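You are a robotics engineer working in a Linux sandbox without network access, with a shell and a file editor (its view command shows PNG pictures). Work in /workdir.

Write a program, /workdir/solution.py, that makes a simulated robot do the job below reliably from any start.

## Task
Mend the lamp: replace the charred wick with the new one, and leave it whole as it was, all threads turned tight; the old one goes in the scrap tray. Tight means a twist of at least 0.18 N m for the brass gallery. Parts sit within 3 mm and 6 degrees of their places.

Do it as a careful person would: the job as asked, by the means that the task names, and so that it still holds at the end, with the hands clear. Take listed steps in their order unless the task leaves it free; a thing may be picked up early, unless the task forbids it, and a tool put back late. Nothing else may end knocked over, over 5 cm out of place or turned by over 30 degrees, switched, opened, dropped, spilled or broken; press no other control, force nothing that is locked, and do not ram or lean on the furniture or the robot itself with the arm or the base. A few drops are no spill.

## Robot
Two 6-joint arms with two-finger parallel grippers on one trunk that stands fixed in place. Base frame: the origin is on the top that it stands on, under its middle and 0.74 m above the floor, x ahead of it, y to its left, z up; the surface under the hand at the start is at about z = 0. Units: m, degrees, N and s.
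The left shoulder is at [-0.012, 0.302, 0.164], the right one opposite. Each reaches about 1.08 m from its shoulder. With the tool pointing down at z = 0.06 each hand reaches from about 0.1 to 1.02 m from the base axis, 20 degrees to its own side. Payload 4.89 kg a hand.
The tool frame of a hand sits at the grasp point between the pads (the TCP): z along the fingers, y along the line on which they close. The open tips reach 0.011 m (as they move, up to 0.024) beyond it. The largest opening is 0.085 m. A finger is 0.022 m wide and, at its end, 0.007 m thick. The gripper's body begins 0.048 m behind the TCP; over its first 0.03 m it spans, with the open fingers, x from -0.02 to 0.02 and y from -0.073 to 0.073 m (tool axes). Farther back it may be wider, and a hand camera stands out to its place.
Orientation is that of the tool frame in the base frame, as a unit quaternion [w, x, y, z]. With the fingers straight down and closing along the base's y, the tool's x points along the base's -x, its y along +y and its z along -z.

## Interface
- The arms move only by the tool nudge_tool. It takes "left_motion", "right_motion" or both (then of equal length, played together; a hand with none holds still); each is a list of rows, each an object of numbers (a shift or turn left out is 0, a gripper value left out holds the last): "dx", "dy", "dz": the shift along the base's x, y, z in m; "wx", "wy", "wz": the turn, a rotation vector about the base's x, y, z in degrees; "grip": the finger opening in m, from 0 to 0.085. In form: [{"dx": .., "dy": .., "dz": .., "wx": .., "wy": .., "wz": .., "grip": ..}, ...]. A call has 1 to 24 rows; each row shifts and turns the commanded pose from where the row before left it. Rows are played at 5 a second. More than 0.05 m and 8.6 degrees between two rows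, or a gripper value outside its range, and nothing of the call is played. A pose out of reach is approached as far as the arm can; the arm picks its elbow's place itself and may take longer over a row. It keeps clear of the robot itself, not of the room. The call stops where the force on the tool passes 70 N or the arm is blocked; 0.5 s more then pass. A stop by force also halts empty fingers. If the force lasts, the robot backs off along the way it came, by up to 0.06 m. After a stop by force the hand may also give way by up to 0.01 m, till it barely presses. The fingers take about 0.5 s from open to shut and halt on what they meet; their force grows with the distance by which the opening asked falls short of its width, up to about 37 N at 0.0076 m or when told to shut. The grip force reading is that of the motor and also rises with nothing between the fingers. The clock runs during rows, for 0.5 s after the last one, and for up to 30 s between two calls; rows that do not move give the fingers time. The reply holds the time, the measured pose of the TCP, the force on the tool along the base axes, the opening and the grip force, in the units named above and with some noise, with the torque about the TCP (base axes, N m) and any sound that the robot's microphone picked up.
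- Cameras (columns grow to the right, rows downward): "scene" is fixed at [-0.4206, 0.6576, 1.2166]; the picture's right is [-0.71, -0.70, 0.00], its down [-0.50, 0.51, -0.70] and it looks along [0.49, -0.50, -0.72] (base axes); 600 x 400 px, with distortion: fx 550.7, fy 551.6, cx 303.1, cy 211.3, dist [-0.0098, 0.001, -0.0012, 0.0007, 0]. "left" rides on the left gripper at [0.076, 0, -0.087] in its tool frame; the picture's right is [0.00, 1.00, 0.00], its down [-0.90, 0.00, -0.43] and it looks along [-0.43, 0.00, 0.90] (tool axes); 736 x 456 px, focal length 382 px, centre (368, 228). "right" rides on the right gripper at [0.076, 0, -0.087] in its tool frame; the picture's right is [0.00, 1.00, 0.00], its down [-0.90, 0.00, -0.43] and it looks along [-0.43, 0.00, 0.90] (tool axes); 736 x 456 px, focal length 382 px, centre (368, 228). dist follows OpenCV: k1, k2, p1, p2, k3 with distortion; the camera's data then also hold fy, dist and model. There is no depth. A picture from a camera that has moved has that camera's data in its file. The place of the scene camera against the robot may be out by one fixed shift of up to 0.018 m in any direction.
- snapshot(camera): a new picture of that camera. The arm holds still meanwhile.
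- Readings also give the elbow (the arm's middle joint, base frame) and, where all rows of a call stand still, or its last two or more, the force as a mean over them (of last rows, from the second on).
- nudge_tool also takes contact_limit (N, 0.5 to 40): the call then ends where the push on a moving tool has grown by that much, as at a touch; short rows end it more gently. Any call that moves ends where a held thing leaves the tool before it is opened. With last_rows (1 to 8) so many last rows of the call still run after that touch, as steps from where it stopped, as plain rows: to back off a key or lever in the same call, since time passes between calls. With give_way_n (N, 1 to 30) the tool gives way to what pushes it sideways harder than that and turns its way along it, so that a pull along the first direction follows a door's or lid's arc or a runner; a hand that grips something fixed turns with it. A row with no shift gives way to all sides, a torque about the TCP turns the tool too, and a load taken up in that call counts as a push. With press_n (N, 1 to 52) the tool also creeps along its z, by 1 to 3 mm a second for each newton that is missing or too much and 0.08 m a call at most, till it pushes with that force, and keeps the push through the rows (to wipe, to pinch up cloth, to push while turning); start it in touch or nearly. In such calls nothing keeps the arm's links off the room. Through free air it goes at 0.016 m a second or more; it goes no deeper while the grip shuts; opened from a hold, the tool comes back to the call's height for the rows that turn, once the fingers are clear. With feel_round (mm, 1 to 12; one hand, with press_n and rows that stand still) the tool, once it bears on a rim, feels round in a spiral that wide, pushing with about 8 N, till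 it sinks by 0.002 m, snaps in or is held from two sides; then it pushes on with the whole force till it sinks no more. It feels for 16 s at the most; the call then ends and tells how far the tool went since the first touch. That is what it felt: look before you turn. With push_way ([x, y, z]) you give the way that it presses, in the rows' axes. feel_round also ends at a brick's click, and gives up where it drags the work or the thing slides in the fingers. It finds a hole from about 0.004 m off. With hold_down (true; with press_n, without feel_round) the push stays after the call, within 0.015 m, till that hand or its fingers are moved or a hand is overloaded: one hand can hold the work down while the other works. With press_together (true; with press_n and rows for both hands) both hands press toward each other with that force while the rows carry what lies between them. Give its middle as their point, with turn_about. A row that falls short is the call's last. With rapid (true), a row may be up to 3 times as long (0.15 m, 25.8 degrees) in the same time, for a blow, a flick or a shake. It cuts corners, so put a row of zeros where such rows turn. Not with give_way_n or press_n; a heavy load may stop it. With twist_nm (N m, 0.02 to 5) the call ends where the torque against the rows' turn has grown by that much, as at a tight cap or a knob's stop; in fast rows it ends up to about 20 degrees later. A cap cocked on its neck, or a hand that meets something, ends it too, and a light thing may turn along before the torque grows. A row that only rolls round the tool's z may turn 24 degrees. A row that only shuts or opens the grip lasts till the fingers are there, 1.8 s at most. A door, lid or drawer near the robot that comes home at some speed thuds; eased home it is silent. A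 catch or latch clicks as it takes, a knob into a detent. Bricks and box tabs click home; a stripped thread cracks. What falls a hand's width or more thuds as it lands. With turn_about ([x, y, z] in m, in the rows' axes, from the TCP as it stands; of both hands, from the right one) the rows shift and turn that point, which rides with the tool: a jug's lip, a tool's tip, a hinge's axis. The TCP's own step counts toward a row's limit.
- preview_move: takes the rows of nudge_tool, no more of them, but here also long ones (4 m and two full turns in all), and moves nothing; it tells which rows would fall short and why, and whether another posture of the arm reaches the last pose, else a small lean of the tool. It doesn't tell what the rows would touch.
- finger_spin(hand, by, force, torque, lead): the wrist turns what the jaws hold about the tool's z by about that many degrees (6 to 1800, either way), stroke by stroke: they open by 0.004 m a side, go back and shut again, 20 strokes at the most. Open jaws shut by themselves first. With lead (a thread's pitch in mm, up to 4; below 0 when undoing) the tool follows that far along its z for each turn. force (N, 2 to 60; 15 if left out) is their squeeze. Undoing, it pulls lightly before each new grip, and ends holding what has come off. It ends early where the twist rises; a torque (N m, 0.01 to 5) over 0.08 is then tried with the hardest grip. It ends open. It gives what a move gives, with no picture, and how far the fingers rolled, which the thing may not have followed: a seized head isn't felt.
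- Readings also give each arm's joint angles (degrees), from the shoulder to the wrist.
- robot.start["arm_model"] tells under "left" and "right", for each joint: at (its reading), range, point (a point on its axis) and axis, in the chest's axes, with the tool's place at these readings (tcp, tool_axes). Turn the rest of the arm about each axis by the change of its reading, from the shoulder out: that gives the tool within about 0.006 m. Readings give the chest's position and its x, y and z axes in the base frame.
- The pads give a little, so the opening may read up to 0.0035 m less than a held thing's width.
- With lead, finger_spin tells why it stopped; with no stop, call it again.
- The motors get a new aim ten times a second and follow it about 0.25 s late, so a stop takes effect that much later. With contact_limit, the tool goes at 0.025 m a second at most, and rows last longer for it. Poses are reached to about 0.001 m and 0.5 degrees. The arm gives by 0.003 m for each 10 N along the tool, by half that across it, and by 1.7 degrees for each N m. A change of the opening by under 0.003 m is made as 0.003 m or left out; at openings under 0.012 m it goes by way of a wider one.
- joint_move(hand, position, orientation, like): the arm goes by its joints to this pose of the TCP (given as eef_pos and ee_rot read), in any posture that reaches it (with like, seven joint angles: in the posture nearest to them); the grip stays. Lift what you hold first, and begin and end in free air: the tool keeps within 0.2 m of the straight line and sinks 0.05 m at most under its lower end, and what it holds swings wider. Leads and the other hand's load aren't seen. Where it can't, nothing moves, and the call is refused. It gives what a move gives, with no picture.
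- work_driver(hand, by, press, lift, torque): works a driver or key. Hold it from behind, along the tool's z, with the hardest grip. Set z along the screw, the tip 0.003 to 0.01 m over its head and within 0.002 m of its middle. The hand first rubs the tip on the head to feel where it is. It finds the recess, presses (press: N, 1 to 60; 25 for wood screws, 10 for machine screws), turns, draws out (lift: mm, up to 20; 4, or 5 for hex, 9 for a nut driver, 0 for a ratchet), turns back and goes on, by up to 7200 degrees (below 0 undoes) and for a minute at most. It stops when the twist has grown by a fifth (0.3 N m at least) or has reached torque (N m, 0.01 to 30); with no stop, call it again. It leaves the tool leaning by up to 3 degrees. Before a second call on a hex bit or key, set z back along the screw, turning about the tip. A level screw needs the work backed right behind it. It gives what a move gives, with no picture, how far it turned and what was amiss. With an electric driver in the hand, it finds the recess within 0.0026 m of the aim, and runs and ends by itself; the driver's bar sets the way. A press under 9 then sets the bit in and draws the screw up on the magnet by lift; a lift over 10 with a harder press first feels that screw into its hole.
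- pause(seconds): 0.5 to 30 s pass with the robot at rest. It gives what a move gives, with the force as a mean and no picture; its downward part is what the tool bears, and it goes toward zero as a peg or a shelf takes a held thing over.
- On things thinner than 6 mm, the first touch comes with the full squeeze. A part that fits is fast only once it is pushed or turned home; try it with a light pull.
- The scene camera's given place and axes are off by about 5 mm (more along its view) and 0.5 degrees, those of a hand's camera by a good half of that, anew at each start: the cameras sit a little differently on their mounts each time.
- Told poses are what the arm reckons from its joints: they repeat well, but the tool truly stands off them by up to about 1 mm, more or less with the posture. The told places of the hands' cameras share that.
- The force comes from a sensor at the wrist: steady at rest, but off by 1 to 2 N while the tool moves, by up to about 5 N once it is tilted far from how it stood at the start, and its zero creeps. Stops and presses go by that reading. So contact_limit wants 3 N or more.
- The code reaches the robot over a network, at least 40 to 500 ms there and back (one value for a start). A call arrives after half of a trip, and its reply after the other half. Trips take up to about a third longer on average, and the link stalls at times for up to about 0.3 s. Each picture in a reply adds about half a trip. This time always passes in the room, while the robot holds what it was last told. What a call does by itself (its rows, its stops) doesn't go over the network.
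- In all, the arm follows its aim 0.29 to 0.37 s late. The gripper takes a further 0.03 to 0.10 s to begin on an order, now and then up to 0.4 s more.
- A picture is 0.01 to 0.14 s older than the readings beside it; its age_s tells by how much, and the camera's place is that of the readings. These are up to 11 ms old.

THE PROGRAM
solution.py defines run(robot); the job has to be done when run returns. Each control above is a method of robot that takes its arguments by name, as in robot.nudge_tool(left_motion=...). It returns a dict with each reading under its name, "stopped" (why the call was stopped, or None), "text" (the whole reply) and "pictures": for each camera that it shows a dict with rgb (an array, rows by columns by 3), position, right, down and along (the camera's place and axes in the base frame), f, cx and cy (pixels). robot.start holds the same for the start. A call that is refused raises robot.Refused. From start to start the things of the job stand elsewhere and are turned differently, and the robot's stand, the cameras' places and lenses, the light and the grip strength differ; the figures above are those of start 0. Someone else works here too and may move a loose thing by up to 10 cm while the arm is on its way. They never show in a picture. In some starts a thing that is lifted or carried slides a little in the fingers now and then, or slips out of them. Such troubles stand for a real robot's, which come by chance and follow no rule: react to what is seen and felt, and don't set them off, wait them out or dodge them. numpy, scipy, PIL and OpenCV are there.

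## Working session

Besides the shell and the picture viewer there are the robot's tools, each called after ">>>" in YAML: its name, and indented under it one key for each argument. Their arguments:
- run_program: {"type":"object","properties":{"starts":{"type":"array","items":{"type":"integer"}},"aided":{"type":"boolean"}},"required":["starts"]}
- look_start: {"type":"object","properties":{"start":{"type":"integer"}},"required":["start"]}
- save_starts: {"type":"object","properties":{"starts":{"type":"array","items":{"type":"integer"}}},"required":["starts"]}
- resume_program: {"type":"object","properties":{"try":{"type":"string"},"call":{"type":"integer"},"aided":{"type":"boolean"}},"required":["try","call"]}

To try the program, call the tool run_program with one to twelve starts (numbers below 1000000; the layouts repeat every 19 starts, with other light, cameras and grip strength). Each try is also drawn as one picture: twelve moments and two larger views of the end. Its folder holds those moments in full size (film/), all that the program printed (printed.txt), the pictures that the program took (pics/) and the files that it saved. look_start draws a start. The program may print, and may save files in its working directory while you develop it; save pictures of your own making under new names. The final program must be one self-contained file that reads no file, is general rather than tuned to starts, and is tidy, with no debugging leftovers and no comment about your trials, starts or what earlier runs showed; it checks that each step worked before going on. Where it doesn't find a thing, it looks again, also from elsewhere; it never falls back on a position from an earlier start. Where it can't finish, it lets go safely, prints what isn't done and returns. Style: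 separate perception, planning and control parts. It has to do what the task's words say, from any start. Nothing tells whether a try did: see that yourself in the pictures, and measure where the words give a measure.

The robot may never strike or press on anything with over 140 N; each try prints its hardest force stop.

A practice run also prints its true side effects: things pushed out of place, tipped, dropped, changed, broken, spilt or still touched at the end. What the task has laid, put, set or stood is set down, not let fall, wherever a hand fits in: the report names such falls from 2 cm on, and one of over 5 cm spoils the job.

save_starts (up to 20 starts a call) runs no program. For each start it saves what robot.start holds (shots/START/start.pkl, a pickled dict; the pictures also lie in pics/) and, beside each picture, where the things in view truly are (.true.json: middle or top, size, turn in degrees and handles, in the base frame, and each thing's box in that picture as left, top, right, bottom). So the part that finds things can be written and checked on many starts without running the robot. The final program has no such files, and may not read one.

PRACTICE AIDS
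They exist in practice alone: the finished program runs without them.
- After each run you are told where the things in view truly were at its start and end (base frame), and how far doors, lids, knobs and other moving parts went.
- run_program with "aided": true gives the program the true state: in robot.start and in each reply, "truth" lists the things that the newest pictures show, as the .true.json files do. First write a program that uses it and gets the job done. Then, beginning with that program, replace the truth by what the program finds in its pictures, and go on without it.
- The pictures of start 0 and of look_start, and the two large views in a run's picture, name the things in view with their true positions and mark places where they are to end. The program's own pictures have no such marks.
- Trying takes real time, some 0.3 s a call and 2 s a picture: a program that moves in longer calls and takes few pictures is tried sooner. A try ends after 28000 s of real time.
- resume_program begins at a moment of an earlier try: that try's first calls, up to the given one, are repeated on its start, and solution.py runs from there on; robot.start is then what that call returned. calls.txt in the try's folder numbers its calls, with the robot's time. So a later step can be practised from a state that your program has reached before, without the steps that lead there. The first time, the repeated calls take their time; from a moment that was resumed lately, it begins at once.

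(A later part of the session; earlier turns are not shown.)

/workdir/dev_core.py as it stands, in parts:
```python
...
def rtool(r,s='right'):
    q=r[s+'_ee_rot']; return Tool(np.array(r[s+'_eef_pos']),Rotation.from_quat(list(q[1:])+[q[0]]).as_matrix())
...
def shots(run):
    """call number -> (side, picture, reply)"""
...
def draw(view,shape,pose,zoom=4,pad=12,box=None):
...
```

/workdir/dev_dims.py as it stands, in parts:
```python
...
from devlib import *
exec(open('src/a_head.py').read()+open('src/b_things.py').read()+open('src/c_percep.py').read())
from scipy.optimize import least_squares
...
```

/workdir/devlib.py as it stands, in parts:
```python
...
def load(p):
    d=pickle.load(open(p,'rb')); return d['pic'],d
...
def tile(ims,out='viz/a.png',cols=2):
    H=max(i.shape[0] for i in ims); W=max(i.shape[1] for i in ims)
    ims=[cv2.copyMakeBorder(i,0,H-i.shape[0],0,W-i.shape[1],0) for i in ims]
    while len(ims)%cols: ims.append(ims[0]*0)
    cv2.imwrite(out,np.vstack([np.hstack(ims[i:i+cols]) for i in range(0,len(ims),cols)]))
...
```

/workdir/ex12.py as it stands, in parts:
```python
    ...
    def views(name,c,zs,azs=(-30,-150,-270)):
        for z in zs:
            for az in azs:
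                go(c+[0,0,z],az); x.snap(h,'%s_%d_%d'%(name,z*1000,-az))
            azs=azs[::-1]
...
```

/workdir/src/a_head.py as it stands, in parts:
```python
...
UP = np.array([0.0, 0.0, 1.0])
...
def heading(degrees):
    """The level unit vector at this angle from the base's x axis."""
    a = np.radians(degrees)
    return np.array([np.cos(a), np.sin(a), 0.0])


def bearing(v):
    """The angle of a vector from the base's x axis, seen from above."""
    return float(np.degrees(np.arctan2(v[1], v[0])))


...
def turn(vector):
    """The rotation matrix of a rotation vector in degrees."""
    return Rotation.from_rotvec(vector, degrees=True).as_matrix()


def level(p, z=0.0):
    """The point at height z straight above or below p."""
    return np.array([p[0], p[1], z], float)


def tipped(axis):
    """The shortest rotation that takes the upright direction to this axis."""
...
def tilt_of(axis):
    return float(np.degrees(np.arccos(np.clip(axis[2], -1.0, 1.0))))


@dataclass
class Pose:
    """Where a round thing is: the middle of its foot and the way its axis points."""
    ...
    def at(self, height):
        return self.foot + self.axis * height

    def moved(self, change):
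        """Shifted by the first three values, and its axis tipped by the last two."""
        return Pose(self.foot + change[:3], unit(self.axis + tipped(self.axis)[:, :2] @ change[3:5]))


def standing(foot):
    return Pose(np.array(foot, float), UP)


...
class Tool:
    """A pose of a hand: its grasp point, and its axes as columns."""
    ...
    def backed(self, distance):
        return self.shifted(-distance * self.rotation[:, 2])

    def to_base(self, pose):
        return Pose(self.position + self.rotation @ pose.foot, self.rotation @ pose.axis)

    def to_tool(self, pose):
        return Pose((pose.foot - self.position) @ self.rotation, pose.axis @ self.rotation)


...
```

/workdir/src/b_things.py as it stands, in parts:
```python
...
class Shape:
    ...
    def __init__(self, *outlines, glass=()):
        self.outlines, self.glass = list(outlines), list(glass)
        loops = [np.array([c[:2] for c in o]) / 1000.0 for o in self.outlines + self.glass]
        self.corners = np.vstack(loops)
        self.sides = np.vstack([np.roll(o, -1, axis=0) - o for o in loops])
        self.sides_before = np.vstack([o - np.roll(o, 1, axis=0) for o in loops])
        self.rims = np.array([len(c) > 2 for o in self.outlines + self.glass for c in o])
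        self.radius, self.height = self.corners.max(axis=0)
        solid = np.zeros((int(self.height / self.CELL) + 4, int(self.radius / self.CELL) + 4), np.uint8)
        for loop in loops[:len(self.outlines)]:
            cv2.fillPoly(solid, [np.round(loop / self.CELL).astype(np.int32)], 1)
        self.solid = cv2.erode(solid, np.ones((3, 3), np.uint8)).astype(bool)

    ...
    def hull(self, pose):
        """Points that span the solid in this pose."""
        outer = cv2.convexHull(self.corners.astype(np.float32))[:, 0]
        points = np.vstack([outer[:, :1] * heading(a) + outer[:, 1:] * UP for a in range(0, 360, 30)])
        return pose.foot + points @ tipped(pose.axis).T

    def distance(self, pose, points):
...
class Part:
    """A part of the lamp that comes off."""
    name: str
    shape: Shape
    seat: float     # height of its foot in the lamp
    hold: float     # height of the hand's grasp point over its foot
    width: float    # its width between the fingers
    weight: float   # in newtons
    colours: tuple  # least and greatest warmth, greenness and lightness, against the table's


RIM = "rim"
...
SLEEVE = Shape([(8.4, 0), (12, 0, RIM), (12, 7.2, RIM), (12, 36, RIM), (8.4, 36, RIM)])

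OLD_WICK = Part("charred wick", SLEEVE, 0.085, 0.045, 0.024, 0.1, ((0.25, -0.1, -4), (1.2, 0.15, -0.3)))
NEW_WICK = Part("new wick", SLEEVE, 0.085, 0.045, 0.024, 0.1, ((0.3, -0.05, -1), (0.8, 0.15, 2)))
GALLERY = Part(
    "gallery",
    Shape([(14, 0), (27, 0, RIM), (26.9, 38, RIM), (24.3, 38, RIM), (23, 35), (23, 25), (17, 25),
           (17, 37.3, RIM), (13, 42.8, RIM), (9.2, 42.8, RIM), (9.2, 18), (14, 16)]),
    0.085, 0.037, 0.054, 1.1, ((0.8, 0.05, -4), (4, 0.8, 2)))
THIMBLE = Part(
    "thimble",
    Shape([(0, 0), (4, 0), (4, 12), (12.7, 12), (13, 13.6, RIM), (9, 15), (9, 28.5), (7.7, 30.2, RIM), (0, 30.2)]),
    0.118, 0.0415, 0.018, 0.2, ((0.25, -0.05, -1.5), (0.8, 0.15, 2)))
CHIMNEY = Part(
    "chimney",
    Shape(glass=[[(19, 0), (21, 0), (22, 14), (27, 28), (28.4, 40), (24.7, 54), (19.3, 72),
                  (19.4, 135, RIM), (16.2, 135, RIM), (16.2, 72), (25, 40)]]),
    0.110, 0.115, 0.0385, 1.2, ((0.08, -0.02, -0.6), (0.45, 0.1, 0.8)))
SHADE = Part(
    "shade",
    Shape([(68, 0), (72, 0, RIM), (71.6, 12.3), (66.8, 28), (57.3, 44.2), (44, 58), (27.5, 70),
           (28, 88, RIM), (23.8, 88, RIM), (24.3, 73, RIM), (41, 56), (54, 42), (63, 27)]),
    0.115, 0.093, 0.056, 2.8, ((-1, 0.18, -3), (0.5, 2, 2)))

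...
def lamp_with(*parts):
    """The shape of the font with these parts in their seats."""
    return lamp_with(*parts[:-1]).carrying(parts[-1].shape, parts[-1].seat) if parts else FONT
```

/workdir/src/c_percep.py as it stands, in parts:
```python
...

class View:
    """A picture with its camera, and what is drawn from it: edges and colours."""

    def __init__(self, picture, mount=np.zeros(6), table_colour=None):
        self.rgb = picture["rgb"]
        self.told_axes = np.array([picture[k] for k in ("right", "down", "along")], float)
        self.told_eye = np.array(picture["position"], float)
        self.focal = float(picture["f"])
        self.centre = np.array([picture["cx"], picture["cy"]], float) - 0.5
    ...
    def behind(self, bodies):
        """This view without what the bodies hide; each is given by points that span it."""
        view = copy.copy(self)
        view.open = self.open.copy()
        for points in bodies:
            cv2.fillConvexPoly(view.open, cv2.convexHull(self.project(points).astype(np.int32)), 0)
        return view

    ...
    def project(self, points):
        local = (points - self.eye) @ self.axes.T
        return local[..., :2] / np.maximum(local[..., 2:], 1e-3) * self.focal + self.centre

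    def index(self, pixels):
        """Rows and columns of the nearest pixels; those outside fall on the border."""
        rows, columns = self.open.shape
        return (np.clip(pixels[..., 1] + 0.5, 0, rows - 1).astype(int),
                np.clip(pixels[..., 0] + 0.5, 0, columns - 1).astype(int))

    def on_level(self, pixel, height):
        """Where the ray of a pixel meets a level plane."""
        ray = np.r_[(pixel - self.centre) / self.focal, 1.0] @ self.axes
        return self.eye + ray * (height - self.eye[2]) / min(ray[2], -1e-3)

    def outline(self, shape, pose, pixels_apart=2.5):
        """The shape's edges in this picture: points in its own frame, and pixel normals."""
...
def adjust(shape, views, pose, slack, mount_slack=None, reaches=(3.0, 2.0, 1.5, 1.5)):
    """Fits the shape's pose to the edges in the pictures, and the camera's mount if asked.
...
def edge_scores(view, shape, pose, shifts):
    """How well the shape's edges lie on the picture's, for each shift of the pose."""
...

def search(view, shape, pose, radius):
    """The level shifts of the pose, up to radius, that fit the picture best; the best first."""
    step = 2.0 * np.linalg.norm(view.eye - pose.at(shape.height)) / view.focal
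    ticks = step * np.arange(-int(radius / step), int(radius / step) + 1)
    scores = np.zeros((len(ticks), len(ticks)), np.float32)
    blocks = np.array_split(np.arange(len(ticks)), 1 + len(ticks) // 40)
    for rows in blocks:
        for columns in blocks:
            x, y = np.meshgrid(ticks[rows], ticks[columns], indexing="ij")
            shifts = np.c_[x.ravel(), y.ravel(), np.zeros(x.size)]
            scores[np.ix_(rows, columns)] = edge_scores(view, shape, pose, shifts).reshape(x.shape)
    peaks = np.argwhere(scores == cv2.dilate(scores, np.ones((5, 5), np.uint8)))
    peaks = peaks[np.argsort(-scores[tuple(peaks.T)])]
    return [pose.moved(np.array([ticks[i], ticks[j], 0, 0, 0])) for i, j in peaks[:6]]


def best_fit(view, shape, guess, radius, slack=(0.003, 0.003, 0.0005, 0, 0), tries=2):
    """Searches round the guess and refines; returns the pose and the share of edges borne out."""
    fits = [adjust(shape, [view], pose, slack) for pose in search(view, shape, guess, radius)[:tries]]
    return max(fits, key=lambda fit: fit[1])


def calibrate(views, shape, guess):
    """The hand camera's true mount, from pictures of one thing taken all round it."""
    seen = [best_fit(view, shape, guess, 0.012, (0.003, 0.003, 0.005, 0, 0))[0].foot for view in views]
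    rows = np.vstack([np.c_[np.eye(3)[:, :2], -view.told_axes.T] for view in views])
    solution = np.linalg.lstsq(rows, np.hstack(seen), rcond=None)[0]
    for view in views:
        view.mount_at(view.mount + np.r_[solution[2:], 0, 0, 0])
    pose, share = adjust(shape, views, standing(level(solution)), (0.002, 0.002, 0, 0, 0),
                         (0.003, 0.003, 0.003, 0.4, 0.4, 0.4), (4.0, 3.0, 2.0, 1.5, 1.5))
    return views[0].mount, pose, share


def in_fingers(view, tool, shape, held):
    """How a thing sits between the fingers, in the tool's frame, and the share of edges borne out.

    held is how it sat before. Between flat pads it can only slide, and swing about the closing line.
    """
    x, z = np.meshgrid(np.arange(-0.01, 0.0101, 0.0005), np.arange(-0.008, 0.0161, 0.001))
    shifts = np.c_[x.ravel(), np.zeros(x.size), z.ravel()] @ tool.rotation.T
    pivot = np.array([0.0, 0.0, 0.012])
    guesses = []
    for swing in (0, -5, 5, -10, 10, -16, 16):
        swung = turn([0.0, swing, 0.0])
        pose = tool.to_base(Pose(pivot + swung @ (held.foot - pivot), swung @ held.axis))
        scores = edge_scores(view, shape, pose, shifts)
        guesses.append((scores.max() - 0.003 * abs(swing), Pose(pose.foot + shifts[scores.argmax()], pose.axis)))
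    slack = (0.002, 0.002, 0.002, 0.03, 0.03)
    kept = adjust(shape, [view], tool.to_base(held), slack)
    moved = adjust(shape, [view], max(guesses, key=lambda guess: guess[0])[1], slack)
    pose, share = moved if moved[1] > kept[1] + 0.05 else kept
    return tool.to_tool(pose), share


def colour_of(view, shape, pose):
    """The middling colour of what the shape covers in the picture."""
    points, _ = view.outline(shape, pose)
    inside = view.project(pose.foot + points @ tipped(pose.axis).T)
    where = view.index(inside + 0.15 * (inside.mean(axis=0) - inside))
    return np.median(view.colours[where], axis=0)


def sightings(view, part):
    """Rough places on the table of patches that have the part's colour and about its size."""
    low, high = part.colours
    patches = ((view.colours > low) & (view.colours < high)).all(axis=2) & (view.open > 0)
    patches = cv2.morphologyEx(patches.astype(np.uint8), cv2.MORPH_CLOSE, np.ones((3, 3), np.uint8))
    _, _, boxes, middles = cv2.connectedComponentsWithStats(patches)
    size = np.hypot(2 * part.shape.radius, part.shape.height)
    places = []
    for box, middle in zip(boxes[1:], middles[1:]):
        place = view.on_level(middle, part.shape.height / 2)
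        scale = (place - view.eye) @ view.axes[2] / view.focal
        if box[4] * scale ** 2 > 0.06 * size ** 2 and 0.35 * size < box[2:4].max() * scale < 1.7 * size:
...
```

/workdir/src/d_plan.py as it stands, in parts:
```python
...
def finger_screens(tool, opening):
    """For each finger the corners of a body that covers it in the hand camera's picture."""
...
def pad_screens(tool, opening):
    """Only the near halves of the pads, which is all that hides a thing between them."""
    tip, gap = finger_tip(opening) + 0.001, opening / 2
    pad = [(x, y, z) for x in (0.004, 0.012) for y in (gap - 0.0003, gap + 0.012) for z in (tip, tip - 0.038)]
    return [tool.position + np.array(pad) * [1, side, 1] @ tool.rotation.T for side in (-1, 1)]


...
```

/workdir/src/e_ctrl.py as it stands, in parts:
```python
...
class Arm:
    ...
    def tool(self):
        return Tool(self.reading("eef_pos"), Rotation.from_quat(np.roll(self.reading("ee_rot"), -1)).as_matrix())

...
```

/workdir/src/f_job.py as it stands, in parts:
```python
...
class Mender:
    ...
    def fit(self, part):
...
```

View /workdir/viz/a.png

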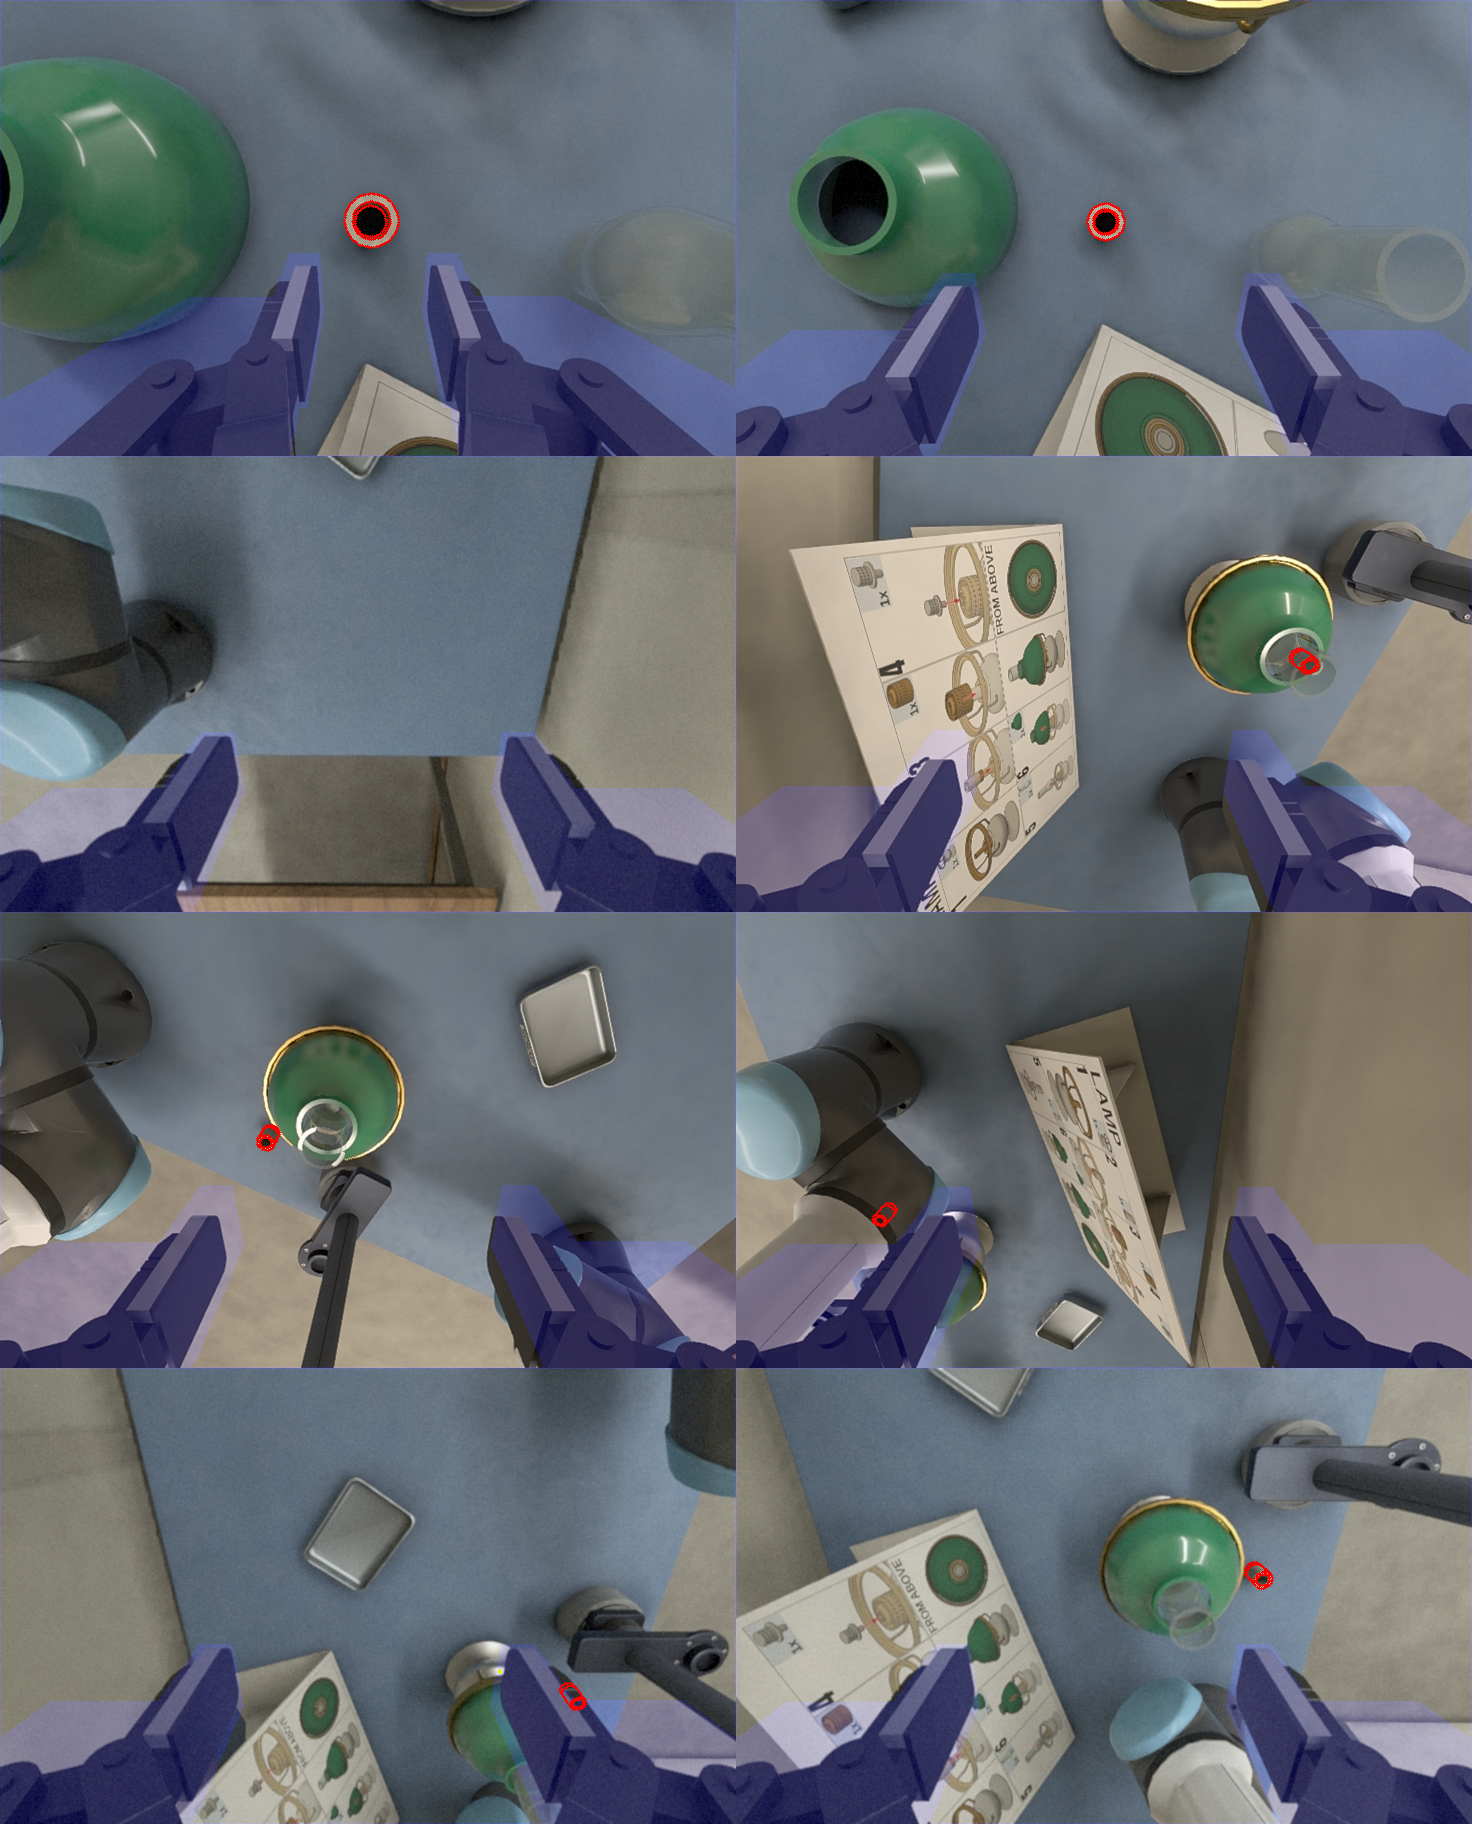

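```bash
cd /workdir && python - <<'E'
s=open('src/a_head.py').read()
s=s.replace('''    def to_base(self, pose):''','''    def following(self, old, new):
        """This pose carried along with a thing that has shifted and turned on the table."""
        spin = turn(UP * (bearing(new.axis) - bearing(old.axis)))
        return Tool(new.foot + spin @ (self.position - old.foot), spin @ self.rotation)

    def to_base(self, pose):''')
open('src/a_head.py','w').write(s)

s=open('src/b_things.py').read()
s=s.replace('''        self.radius, self.height = self.corners.max(axis=0)
''','''        self.radius, self.height = self.corners.max(axis=0)
        self.outer = cv2.convexHull(self.corners.astype(np.float32))[:, 0]
''')
s=s.replace('''        outer = cv2.convexHull(self.corners.astype(np.float32))[:, 0]
        points = np.vstack([outer[:, :1] * heading(a) + outer[:, 1:] * UP for a in range(0, 360, 30)])
        return pose.foot + points @ tipped(pose.axis).T
''','''        points = np.vstack([self.outer[:, :1] * heading(a) + self.outer[:, 1:] * UP for a in range(0, 360, 30)])
        return pose.foot + points @ tipped(pose.axis).T

    def resting(self, place, tilt=0.0, yaw=0.0):
        """The pose on a level floor, with its middle over the place and its top tilted towards yaw."""
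        sine, cosine = np.sin(np.radians(tilt)), np.cos(np.radians(tilt))
        aside = sine * heading(yaw) if tilt else np.zeros(3)
        return Pose(place - aside * self.height / 2 + UP * (self.outer @ (sine, -cosine)).max(), aside + cosine * UP)
''')
s=s.replace('''    colours: tuple  # least and greatest warmth, greenness and lightness, against the table's
''','''    colours: tuple  # least and greatest warmth, greenness and lightness, against the table's
    fallen: tuple   # the tilts at which it lies when it has fallen over
''')
s=s.replace('''OLD_WICK = Part("charred wick", SLEEVE, 0.085, 0.045, 0.024, 0.1, ((0.25, -0.1, -4), (1.2, 0.15, -0.3)))
NEW_WICK = Part("new wick", SLEEVE, 0.085, 0.045, 0.024, 0.1, ((0.3, -0.05, -1), (0.8, 0.15, 2)))''','''OLD_WICK = Part("charred wick", SLEEVE, 0.085, 0.042, 0.024, 0.1, ((0.25, -0.1, -4), (1.2, 0.2, 2)), (90,))
NEW_WICK = Part("new wick", SLEEVE, 0.085, 0.042, 0.024, 0.1, ((0.3, -0.05, -1), (0.9, 0.15, 2)), (90,))''')
s=s.replace("(4, 0.8, 2)))","(4, 0.8, 2)), (90,))").replace("(0.8, 0.15, 2)))","(0.8, 0.15, 2)), (54, 105))").replace("(0.45, 0.1, 0.8)))","(0.45, 0.1, 0.8)), (95.4,))").replace("(0.5, 2, 2)))","(0.5, 2, 2)), ())")
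open('src/b_things.py','w').write(s)

s=open('src/c_percep.py').read()
a=s.index('def search('); b=s.index('def calibrate(')
s=s[:a]+'''def search(view, shape, pose, radius):
    """The level shifts of the pose, up to radius, that fit the picture best, as (score, pose)."""
    step = 2.0 * np.linalg.norm(view.eye - pose.at(shape.height)) / view.focal
    ticks = step * np.arange(-int(radius / step), int(radius / step) + 1)
    scores = np.zeros((len(ticks), len(ticks)), np.float32)
    blocks = np.array_split(np.arange(len(ticks)), 1 + len(ticks) // 40)
    for rows in blocks:
        for columns in blocks:
            x, y = np.meshgrid(ticks[rows], ticks[columns], indexing="ij")
            shifts = np.c_[x.ravel(), y.ravel(), np.zeros(x.size)]
            scores[np.ix_(rows, columns)] = edge_scores(view, shape, pose, shifts).reshape(x.shape)
    peaks = np.argwhere(scores == cv2.dilate(scores, np.ones((5, 5), np.uint8)))
    peaks = peaks[np.argsort(-scores[tuple(peaks.T)])]
    return [(scores[i, j], pose.moved(np.array([ticks[i], ticks[j], 0, 0, 0]))) for i, j in peaks[:3]]


def candidates(view, shape, guesses, radius, slack, count=3):
    """The likeliest poses round the guesses, refined, as (pose, share of edges borne out); the best first."""
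    peaks = sorted((peak for guess in guesses for peak in search(view, shape, guess, radius)), key=lambda p: -p[0])
    return sorted((adjust(shape, [view], pose, slack) for _, pose in peaks[:count]), key=lambda fit: -fit[1])


'''+s[b:]
s=s.replace("seen = [best_fit(view, shape, guess, 0.012, (0.003, 0.003, 0.005, 0, 0))[0].foot for view in views]","seen = [candidates(view, shape, [guess], 0.012, (0.003, 0.003, 0.005, 0, 0), 2)[0][0].foot for view in views]")
s=s.replace('''class View:''','''STANDING_SLACK = (0.003, 0.003, 0.0005, 0, 0)
FREE_SLACK = (0.002, 0.002, 0.002, 0.04, 0.04)


class View:''')
a=s.index('def in_fingers('); b=s.index('@dataclass\nclass Rectangle')
s=s[:a]+'''def in_fingers(view, tool, shape, held):
    """How a thing sits between the fingers, in the tool's frame, and the share of edges borne out.

    held is how it sat before. Its weight may have drawn it straight down; a knock may also have
    shifted it sideways between the flat pads, or swung it about the closing line.
    """
    def best_shift(pose, shifts):
        scores = edge_scores(view, shape, pose, shifts)
        return scores.max(), Pose(pose.foot + shifts[scores.argmax()], pose.axis)

    before = tool.to_base(held)
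    drops = np.arange(-0.006, shape.height / 2, 0.0005)[:, None] * -UP
    drawn = adjust(shape, [view], best_shift(before, drops)[1], (0.0005, 0.0005, 0.002, 0.015, 0.015))
    shifts = np.vstack([drops[::2] + x * tool.rotation[:, 0] for x in np.arange(-0.008, 0.0081, 0.0005)])
    pads = tool.backed(-0.012).position
    swings = [turn(angle * tool.rotation[:, 1]) for angle in range(-20, 21, 5)]
    guesses = [best_shift(Pose(pads + swing @ (before.foot - pads), swing @ before.axis), shifts) for swing in swings]
    knocked = adjust(shape, [view], max(guesses, key=lambda guess: guess[0])[1], FREE_SLACK)
    pose, share = knocked if knocked[1] > drawn[1] + 0.2 else drawn
    return tool.to_tool(pose), share


def in_lamp(view, part, lamp):
    """The pose of the topmost part in or on its seat, and the share of edges borne out."""
    seat = standing(level(lamp.foot, part.seat))
    rises = np.arange(0, 0.0141, 0.0005)[:, None] * UP
    risen = standing(seat.foot + rises[edge_scores(view, part.shape, seat, rises).argmax()])
    centred = adjust(part.shape, [view], risen, (0.0007, 0.0007, 0.001, 0.02, 0.02))
    askew = candidates(view, part.shape, [standing(seat.foot + 0.004 * UP)], 0.012, FREE_SLACK)[0]
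    return askew if askew[1] > centred[1] + 0.15 else centred


def colour_of(view, shape, pose, lowest=0.0, highest=1.0):
    """The middling colour of the shape's near side, between two heights."""
    points, _ = view.outline(shape, pose)
    inside = view.project(pose.foot + points @ tipped(pose.axis).T)
    where = view.index(inside + 0.15 * (inside.mean(axis=0) - inside))
    return np.median(view.colours[where], axis=0)


def sightings(view, part):
    """Rough places on the table of patches that have the part's colour and about its size."""
    low, high = part.colours
    patches = ((view.colours > low) & (view.colours < high)).all(axis=2) & (view.open > 0)
    patches = cv2.morphologyEx(patches.astype(np.uint8), cv2.MORPH_CLOSE, np.ones((3, 3), np.uint8))
    _, _, boxes, middles = cv2.connectedComponentsWithStats(patches)
    size = np.hypot(2 * part.shape.radius, part.shape.height)
    places = []
    for box, middle in zip(boxes[1:], middles[1:]):
        place = view.on_level(middle, part.shape.height / 2)
        scale = (place - view.eye) @ view.axes[2] / view.focal
        if box[4] * scale ** 2 > 0.06 * size ** 2 and 0.35 * size < box[2:4].max() * scale < 1.7 * size:
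            places.append(level(place))
    return places


def recognise(view, part, guesses, radius):
    """The part resting as in one of the guesses and within radius of it, as (pose, share); or None."""
    upright = tilt_of(guesses[0].axis) < 1
    low, high = np.array(part.colours)[:, :2]
    for pose, share in candidates(view, part.shape, guesses, radius, STANDING_SLACK if upright else FREE_SLACK):
        hue = colour_of(view, part.shape, pose)[:2]
        if share > (0.42 if part is CHIMNEY else 0.55) and (hue > low).all() and (hue < high).all():
            return pose, share
    return None


'''+s[b:]
s=s.replace("def colour_of(view, shape, pose, lowest=0.0, highest=1.0):\n    \"\"\"The middling colour of the shape's near side, between two heights.\"\"\"","def colour_of(view, shape, pose):\n    \"\"\"The middling colour of what the shape covers in the picture.\"\"\"")
open('src/c_percep.py','w').write(s)
E
cat > t2.py <<'E'
# offline: survey shares, in_lamp present/absent, in_fingers vs truth
from dev_core import *
import re
NAMES={'green shade':SHADE,'glass chimney':CHIMNEY,'perforated thimble':THIMBLE,'brass gallery':GALLERY,'charred wick':OLD_WICK,'new wick':NEW_WICK}
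def mount_of(run):
    m=re.findall(r'mount \[(.*?)\]',open(run+'/printed.txt').read())[-1]; return np.array([float(x) for x in m.split()])*([1e-3]*3+[1]*3)
if __name__=='__main__':
  for run in sorted(glob.glob('runs/019_*')):
    S=shots(run); tcs={}; whole=lamp_with(OLD_WICK,GALLERY,THIMBLE,CHIMNEY,SHADE); out=[]; views=[]
    for i in sorted(S)[:6]:
        s,p,r=S[i]; t=rtool(r,s); v=View(p,table_colour=tcs.get(s)).behind(finger_screens(t,r[s+'_opening'])); tcs[s]=v.table_colour; views.append(v)
        out+=[candidates(v,whole,[standing(pl)],0.07,STANDING_SLACK,1)[0] for pl in sightings(v,SHADE)]
    lamp=max(out,key=lambda f:f[1])[0]
    print(run[-7:],'lamp',lamp.foot[:2]*1000,'true',[round(q,2) for p,q in out if np.linalg.norm(p.foot-lamp.foot)<0.015],'false',[round(q,2) for p,q in out if np.linalg.norm(p.foot-lamp.foot)>=0.015])
    w=[]
    for v in views:
        v=v.behind([whole.hull(lamp)])
        for pl in sightings(v,NEW_WICK):
            f=recognise(v,NEW_WICK,[standing(pl)],0.02)
            if f: w.append('%s %.2f'%((f[0].foot[:2]*1000).round(),f[1]))
    print('    wick',w)
E
python t2.py
```

```text
start57 lamp [147.86 -52.41] true [np.float64(0.62), np.float64(0.57), np.float64(0.69), np.float64(0.62)] false [np.float64(0.17), np.float64(0.08), np.float64(0.25), np.float64(0.31), np.float64(0.24)]
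    wick ['[12. 97.] 0.85', '[17. 98.] 0.79', '[14. 96.] 0.80']
start59 lamp [151.28  94.24] true [np.float64(0.71), np.float64(0.69), np.float64(0.51)] false [np.float64(0.29), np.float64(0.14), np.float64(0.18), np.float64(0.26), np.float64(0.26)]
    wick ['[225. 208.] 0.92', '[228. 216.] 0.89', '[224. 220.] 0.86', '[227. 216.] 0.68']
start60 lamp [153.49 104.18] true [np.float64(0.7), np.float64(0.67), np.float64(0.59)] false [np.float64(0.25), np.float64(0.17), np.float64(0.17), np.float64(0.2)]
    wick ['[206. 278.] 0.95', '[198. 276.] 0.90', '[198. 269.] 0.89', '[207. 273.] 0.76', '[206. 273.] 0.85']
start61 lamp [149.6  -99.49] true [np.float64(0.34), np.float64(0.73), np.float64(0.56), np.float64(0.44)] false [np.float64(0.2), np.float64(0.17), np.float64(0.22), np.float64(0.23), np.float64(0.29), np.float64(0.21)]
    wick ['[169.  36.] 0.81', '[171.  36.] 0.79', '[173.  40.] 0.69', '[172.  39.] 0.71']
start62 lamp [153.02   1.69] true [np.float64(0.61), np.float64(0.65), np.float64(0.75), np.float64(0.61)] false [np.float64(0.19), np.float64(0.18), np.float64(0.09), np.float64(0.16), np.float64(0.21)]
    wick ['[196. 254.] 0.95', '[193. 250.] 0.89', '[198. 249.] 0.89', '[198. 253.] 0.75', '[198. 253.] 0.94']
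start63 lamp [153.3  100.73] true [np.float64(0.66), np.float64(0.54), np.float64(0.6)] false [np.float64(0.2), np.float64(0.21), np.float64(0.23), np.float64(0.26)]
    wick ['[157. 237.] 0.69', '[154. 239.] 0.64']
start64 lamp [152.44   3.1 ] true [np.float64(0.68), np.float64(0.72), np.float64(0.61), np.float64(0.67)] false [np.float64(0.17), np.float64(0.13), np.float64(0.13), np.float64(0.18), np.float64(0.24), np.float64(0.3)]
    wick ['[154. 265.] 0.95', '[154. 269.] 0.89', '[153. 270.] 0.77', '[151. 269.] 0.87', '[152. 270.] 0.92']
start65 lamp [150.21 104.34] true [np.float64(0.66), np.float64(0.59), np.float64(0.55)] false [np.float64(0.2), np.float64(0.18), np.float64(0.25), np.float64(0.17), np.float64(0.2), np.float64(0.24)]
    wick []
start66 lamp [152.21  -0.45] true [np.float64(0.67), np.float64(0.7), np.float64(0.69), np.float64(0.59)] false [np.float64(0.17), np.float64(0.15), np.float64(0.19)]
    wick ['[195. 207.] 0.87', '[196. 208.] 0.89', '[199. 208.] 0.78', '[191. 212.] 0.65', '[192. 210.] 0.87']
start67 lamp [150.64  -1.07] true [np.float64(0.46), np.float64(0.48), np.float64(0.75), np.float64(0.61)] false [np.float64(0.15), np.float64(0.09), np.float64(0.28), np.float64(0.27)]
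    wick ['[334. 124.] 0.73', '[337. 123.] 0.62', '[336. 125.] 0.93', '[337. 122.] 0.95']
start68 lamp [149.95   0.04] true [np.float64(0.63), np.float64(0.64), np.float64(0.78), np.float64(0.63)] false [np.float64(0.13), np.float64(0.15), np.float64(0.16), np.float64(0.08), np.float64(0.23)]
    wick ['[243. 172.] 0.73', '[366.  72.] 0.58', '[241. 174.] 0.62', '[239. 171.] 0.57', '[242. 172.] 0.90', '[243. 173.] 0.97']
start69 lamp [144.17  -2.9 ] true [np.float64(0.61), np.float64(0.63), np.float64(0.73), np.float64(0.6)] false [np.float64(0.19), np.float64(0.16), np.float64(0.28), np.float64(0.22)]
    wick ['[141. 112.] 0.85', '[141. 110.] 0.73']
```

```bash
cd /workdir && cat > t3.py <<'E'
from t2 import *
from collections import defaultdict
res=defaultdict(list); held=defaultdict(list)
for run in sys.argv[1:]:
    S=shots(run); m=mount_of(run); start,log=pickle.load(open(run+'/log.pkl','rb')); tc=View(S[2][1]).table_colour
    T={}; done=defaultdict(int)
    for i,(n,kw,r) in enumerate(log,1):
        for t in r.get('truth') or []:
            if 'centre' in t: T[t['name']]=t
        if i not in S or i<31 or S[i][0]!='right': continue
        s,p,r=S[i]; t=rtool(r); v=View(p,m,tc); op=r['right_opening']
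        font=np.array(T['oil lamp font']['centre']); 
        if r['right_grip_force']>10:
            name=min((k for k in NAMES if k in T),key=lambda k:abs(NAMES[k].width-op)*30+np.linalg.norm(T[k]['centre']-t.position)); part=NAMES[name]
            if done[name,'h']>2: continue
            done[name,'h']+=1
            c=t.to_tool(standing(T[name]['centre']))
            if T[name]['tilt']>3 or tilt_of(-t.rotation[:,2])>3: continue
            true=c.foot+[0,0,part.shape.height/2]
            for dz in (0,-0.005):
              a,q=in_fingers(v.behind(pad_screens(t,op)),t,part.shape,Pose(np.array([true[0],0,true[2]+dz]),-UP))
              held[name,dz].append(np.r_[(a.foot-true)*1000,np.degrees(a.axis[:2]),q])
        elif np.linalg.norm((font-t.position)[:2])<0.02:
            stack=[NAMES[k] for k in ('charred wick','new wick','brass gallery','perforated thimble','glass chimney','green shade') if (k not in T and k!='new wick' and i<150) or (k in T and np.linalg.norm((T[k]['centre']-font)[:2])<0.01)]
            if done[tuple(stack)]>1: continue
            done[tuple(stack)]+=1
            v=v.behind(finger_screens(t,op))
            lamp,q=candidates(v,lamp_with(*stack),[standing(level(font))],0.006,STANDING_SLACK,2)[0]
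            order=[OLD_WICK,GALLERY,THIMBLE,CHIMNEY,SHADE]
            for part,tag in ((stack[-1],'present'),(order[min(len(stack),4)],'absent')):
                if tag=='absent' and len(stack)==5: continue
                a,q=in_lamp(v,part,lamp); res[part.name,tag].append(np.r_[(a.foot-level(lamp.foot,part.seat))*1000,tilt_of(a.axis),q])
for k in sorted(res): a=np.array(res[k]); print(k,len(a),'min',a.min(0),'max',a.max(0))
for k in sorted(held): a=np.array(held[k]); print(k,len(a),'min',a.min(0),'max',a.max(0))
E
time python t3.py runs/018_start58 runs/019_*
```

```text
('charred wick', 'present') 13 min [-0.5  -0.3  -0.25  0.09  0.47] max [ 0.17 -0.07  0.32  0.41  0.64]
('chimney', 'absent') 14 min [-0.18 -0.57 -0.1   0.05  0.13] max [0.13 0.33 6.46 0.24 0.23]
('chimney', 'present') 14 min [-0.16 -0.32  0.1   0.02  0.55] max [0.35 0.24 0.67 0.28 0.65]
('gallery', 'absent') 24 min [-0.47 -6.89 -0.29  0.06  0.15] max [4.44 0.35 4.6  0.77 0.28]
('gallery', 'present') 40 min [-0.21 -0.23 -0.31  0.04  0.65] max [0.16 0.4  3.67 0.5  0.89]
('new wick', 'present') 11 min [-0.06 -0.33 -0.12  0.15  0.63] max [0.33 0.02 0.47 0.8  0.74]
('shade', 'absent') 14 min [-0.14 -0.98 -0.54  0.27  0.29] max [ 0.47 -0.37  1.    0.7   0.4 ]
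('shade', 'present') 26 min [-0.12 -0.14 -0.09  0.03  0.65] max [0.37 0.17 1.1  0.23 0.8 ]
('thimble', 'absent') 40 min [ -1.45 -12.24  -0.73   0.09   0.47] max [7.52 8.85 4.12 1.34 0.66]
('thimble', 'present') 14 min [-0.2  -0.28  0.05  0.1   0.77] max [-0.04 -0.12  0.61  0.33  0.85]
('brass gallery', -0.005) 34 min [-0.92 -1.01  0.13 -0.94 -0.53  0.76] max [0.91 1.04 1.25 0.27 0.42 0.91]
('brass gallery', 0) 34 min [-0.9  -1.01  0.13 -0.94 -0.53  0.76] max [0.91 1.05 1.25 0.27 0.42 0.91]
('charred wick', -0.005) 26 min [-2.38 -0.68 -1.1  -0.23 -0.44  0.64] max [0.02 0.61 2.47 0.78 0.54 0.84]
('charred wick', 0) 26 min [-2.14 -0.68 -1.07 -0.23 -0.42  0.63] max [0.03 0.62 2.26 0.76 0.52 0.84]
('glass chimney', -0.005) 14 min [-0.46 -1.01 -0.45 -0.21 -0.28  0.46] max [0.41 0.8  0.97 0.31 0.23 0.67]
('glass chimney', 0) 14 min [-0.47 -1.01 -0.46 -0.2  -0.32  0.48] max [0.4  0.85 0.98 0.31 0.23 0.67]
('green shade', -0.005) 15 min [-0.61 -1.49  0.03 -0.52 -0.18  0.55] max [0.29 1.19 1.15 0.37 0.22 0.75]
('green shade', 0) 15 min [-0.6  -1.49  0.02 -0.52 -0.19  0.55] max [0.28 1.18 1.15 0.37 0.22 0.75]
('new wick', -0.005) 12 min [-0.41 -0.76 -0.64 -0.31 -0.35  0.67] max [0.23 1.19 0.8  0.54 0.19 0.87]
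('new wick', 0) 12 min [-0.39 -0.76 -0.65 -0.31 -0.38  0.67] max [0.22 1.2  0.8  0.53 0.18 0.87]
('perforated thimble', -0.005) 14 min [-0.15 -1.42 -0.55 -0.09 -0.09  0.53] max [0.13 0.83 2.37 0.19 0.28 0.76]
('perforated thimble', 0) 14 min [-2.33 -1.08 -0.45 -0.11 -0.34  0.53] max [0.13 0.83 2.32 1.03 0.27 0.77]
real	1m30.464s
user	1m29.462s
sys	0m0.288s
```

```bash
cd /workdir && cat > t4.py <<'E'
from t2 import *
def held_cases(runs,names):
  for run in runs:
    S=shots(run); m=mount_of(run); start,log=pickle.load(open(run+'/log.pkl','rb')); tc=View(S[2][1]).table_colour; T={}
    for i,(n,kw,r) in enumerate(log,1):
        for t in r.get('truth') or []:
            if 'centre' in t: T[t['name']]=t
        if i not in S or i<31 or S[i][0]!='right': continue
        s,p,r=S[i]; t=rtool(r); op=r['right_opening']
        if r['right_grip_force']>10:
            name=min((k for k in NAMES if k in T),key=lambda k:abs(NAMES[k].width-op)*30+np.linalg.norm(T[k]['centre']-t.position)); part=NAMES[name]
            if name not in names or T[name]['tilt']>3 or tilt_of(-t.rotation[:,2])>3: continue
            true=t.to_tool(standing(T[name]['centre'])).foot+[0,0,part.shape.height/2]
            yield run,i,part,View(p,m,tc).behind(pad_screens(t,op)),t,true
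if __name__=='__main__':
  ims=[]
  for run,i,part,v,t,true in held_cases(['runs/018_start58']+sorted(glob.glob('runs/019_*')),('perforated thimble','charred wick')):
    a,q=in_fingers(v,t,part.shape,Pose(np.array([true[0],0,true[2]]),-UP))
    e=(a.foot-true)*1000
    if part is THIMBLE or abs(e).max()>1.4: print(run[-7:],i,part.name,true*1000,e,np.degrees(a.axis[:2]),'%.2f'%q)
    if abs(e[[0,2]]).max()>1.4: ims.append(draw(v,part.shape,t.to_base(a),4,box=(315,215,425,365)))
  tile(ims[:8],cols=4)
E
python t4.py
```

```text
start58 93 thimble [ 0.95 -0.74 41.99] [-0.12  0.83 -0.03] [0.11 0.03] 0.69
start58 169 charred wick [-0.34 -0.09 44.5 ] [ 0.03 -0.42  2.26] [ 0.03 -0.08] 0.78
start58 295 thimble [-0.68 -0.44 42.  ] [-0.09  0.72 -0.45] [-0.07  0.26] 0.53
start57 81 thimble [-0.8   0.05 41.2 ] [-0.04  0.06  0.36] [0.04 0.15] 0.65
start59 81 thimble [ 0.45  1.45 41.6 ] [-2.33 -1.08  2.  ] [ 1.03 -0.34] 0.77
start60 81 thimble [ 0.6  -0.13 41.  ] [-0.08  0.34  0.69] [0.03 0.23] 0.69
start60 138 charred wick [-0.11 -0.61 44.8 ] [-0.34  0.43  1.5 ] [ 0.03 -0.25] 0.66
start61 81 thimble [ 1.73  0.14 41.1 ] [-0.02  0.03  0.03] [0.09 0.25] 0.70
start61 151 charred wick [-0.25  0.2  44.2 ] [-0.17  0.2   1.69] [-0.15  0.11] 0.80
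start62 81 thimble [ 0.76 -0.5  41.4 ] [-0.11  0.47  0.52] [-0.11 -0.06] 0.63
start62 150 charred wick [-0.58  0.13 44.  ] [-0.41 -0.25  1.45] [0.05 0.07] 0.75
start63 81 thimble [ 0.46 -0.1  42.  ] [ 0.06  0.06 -0.31] [ 0.02 -0.09] 0.68
start63 154 charred wick [ 0.65 -0.05 45.  ] [-2.12  0.21  2.2 ] [ 0.09 -0.17] 0.80
start64 81 thimble [-0.3   0.15 41.5 ] [0.04 0.01 0.74] [0.11 0.27] 0.70
start65 82 thimble [ 0.86 -0.45 40.7 ] [-0.08  0.42 -0.16] [ 0.1  -0.07] 0.58
start65 139 charred wick [ 0.48  0.91 45.  ] [-2.14 -0.42  1.97] [ 0.45 -0.08] 0.78
start66 81 thimble [-0.12 -0.2  41.1 ] [ 0.11  0.25 -0.01] [0.2 0.1] 0.69
start66 138 charred wick [-0.5  -0.41 44.3 ] [-0.03  0.26  1.78] [-0.16  0.11] 0.74
start67 81 thimble [-1.58  0.32 41.29] [-0.11 -0.13  2.32] [-0.09  0.12] 0.77
start68 82 thimble [ 0.19  0.49 42.  ] [-0.01 -0.52 -0.3 ] [ 0.04 -0.02] 0.70
start69 81 thimble [ 0.29  0.7  41.7 ] [ 0.13 -0.7  -0.44] [ 0.08 -0.05] 0.76
```

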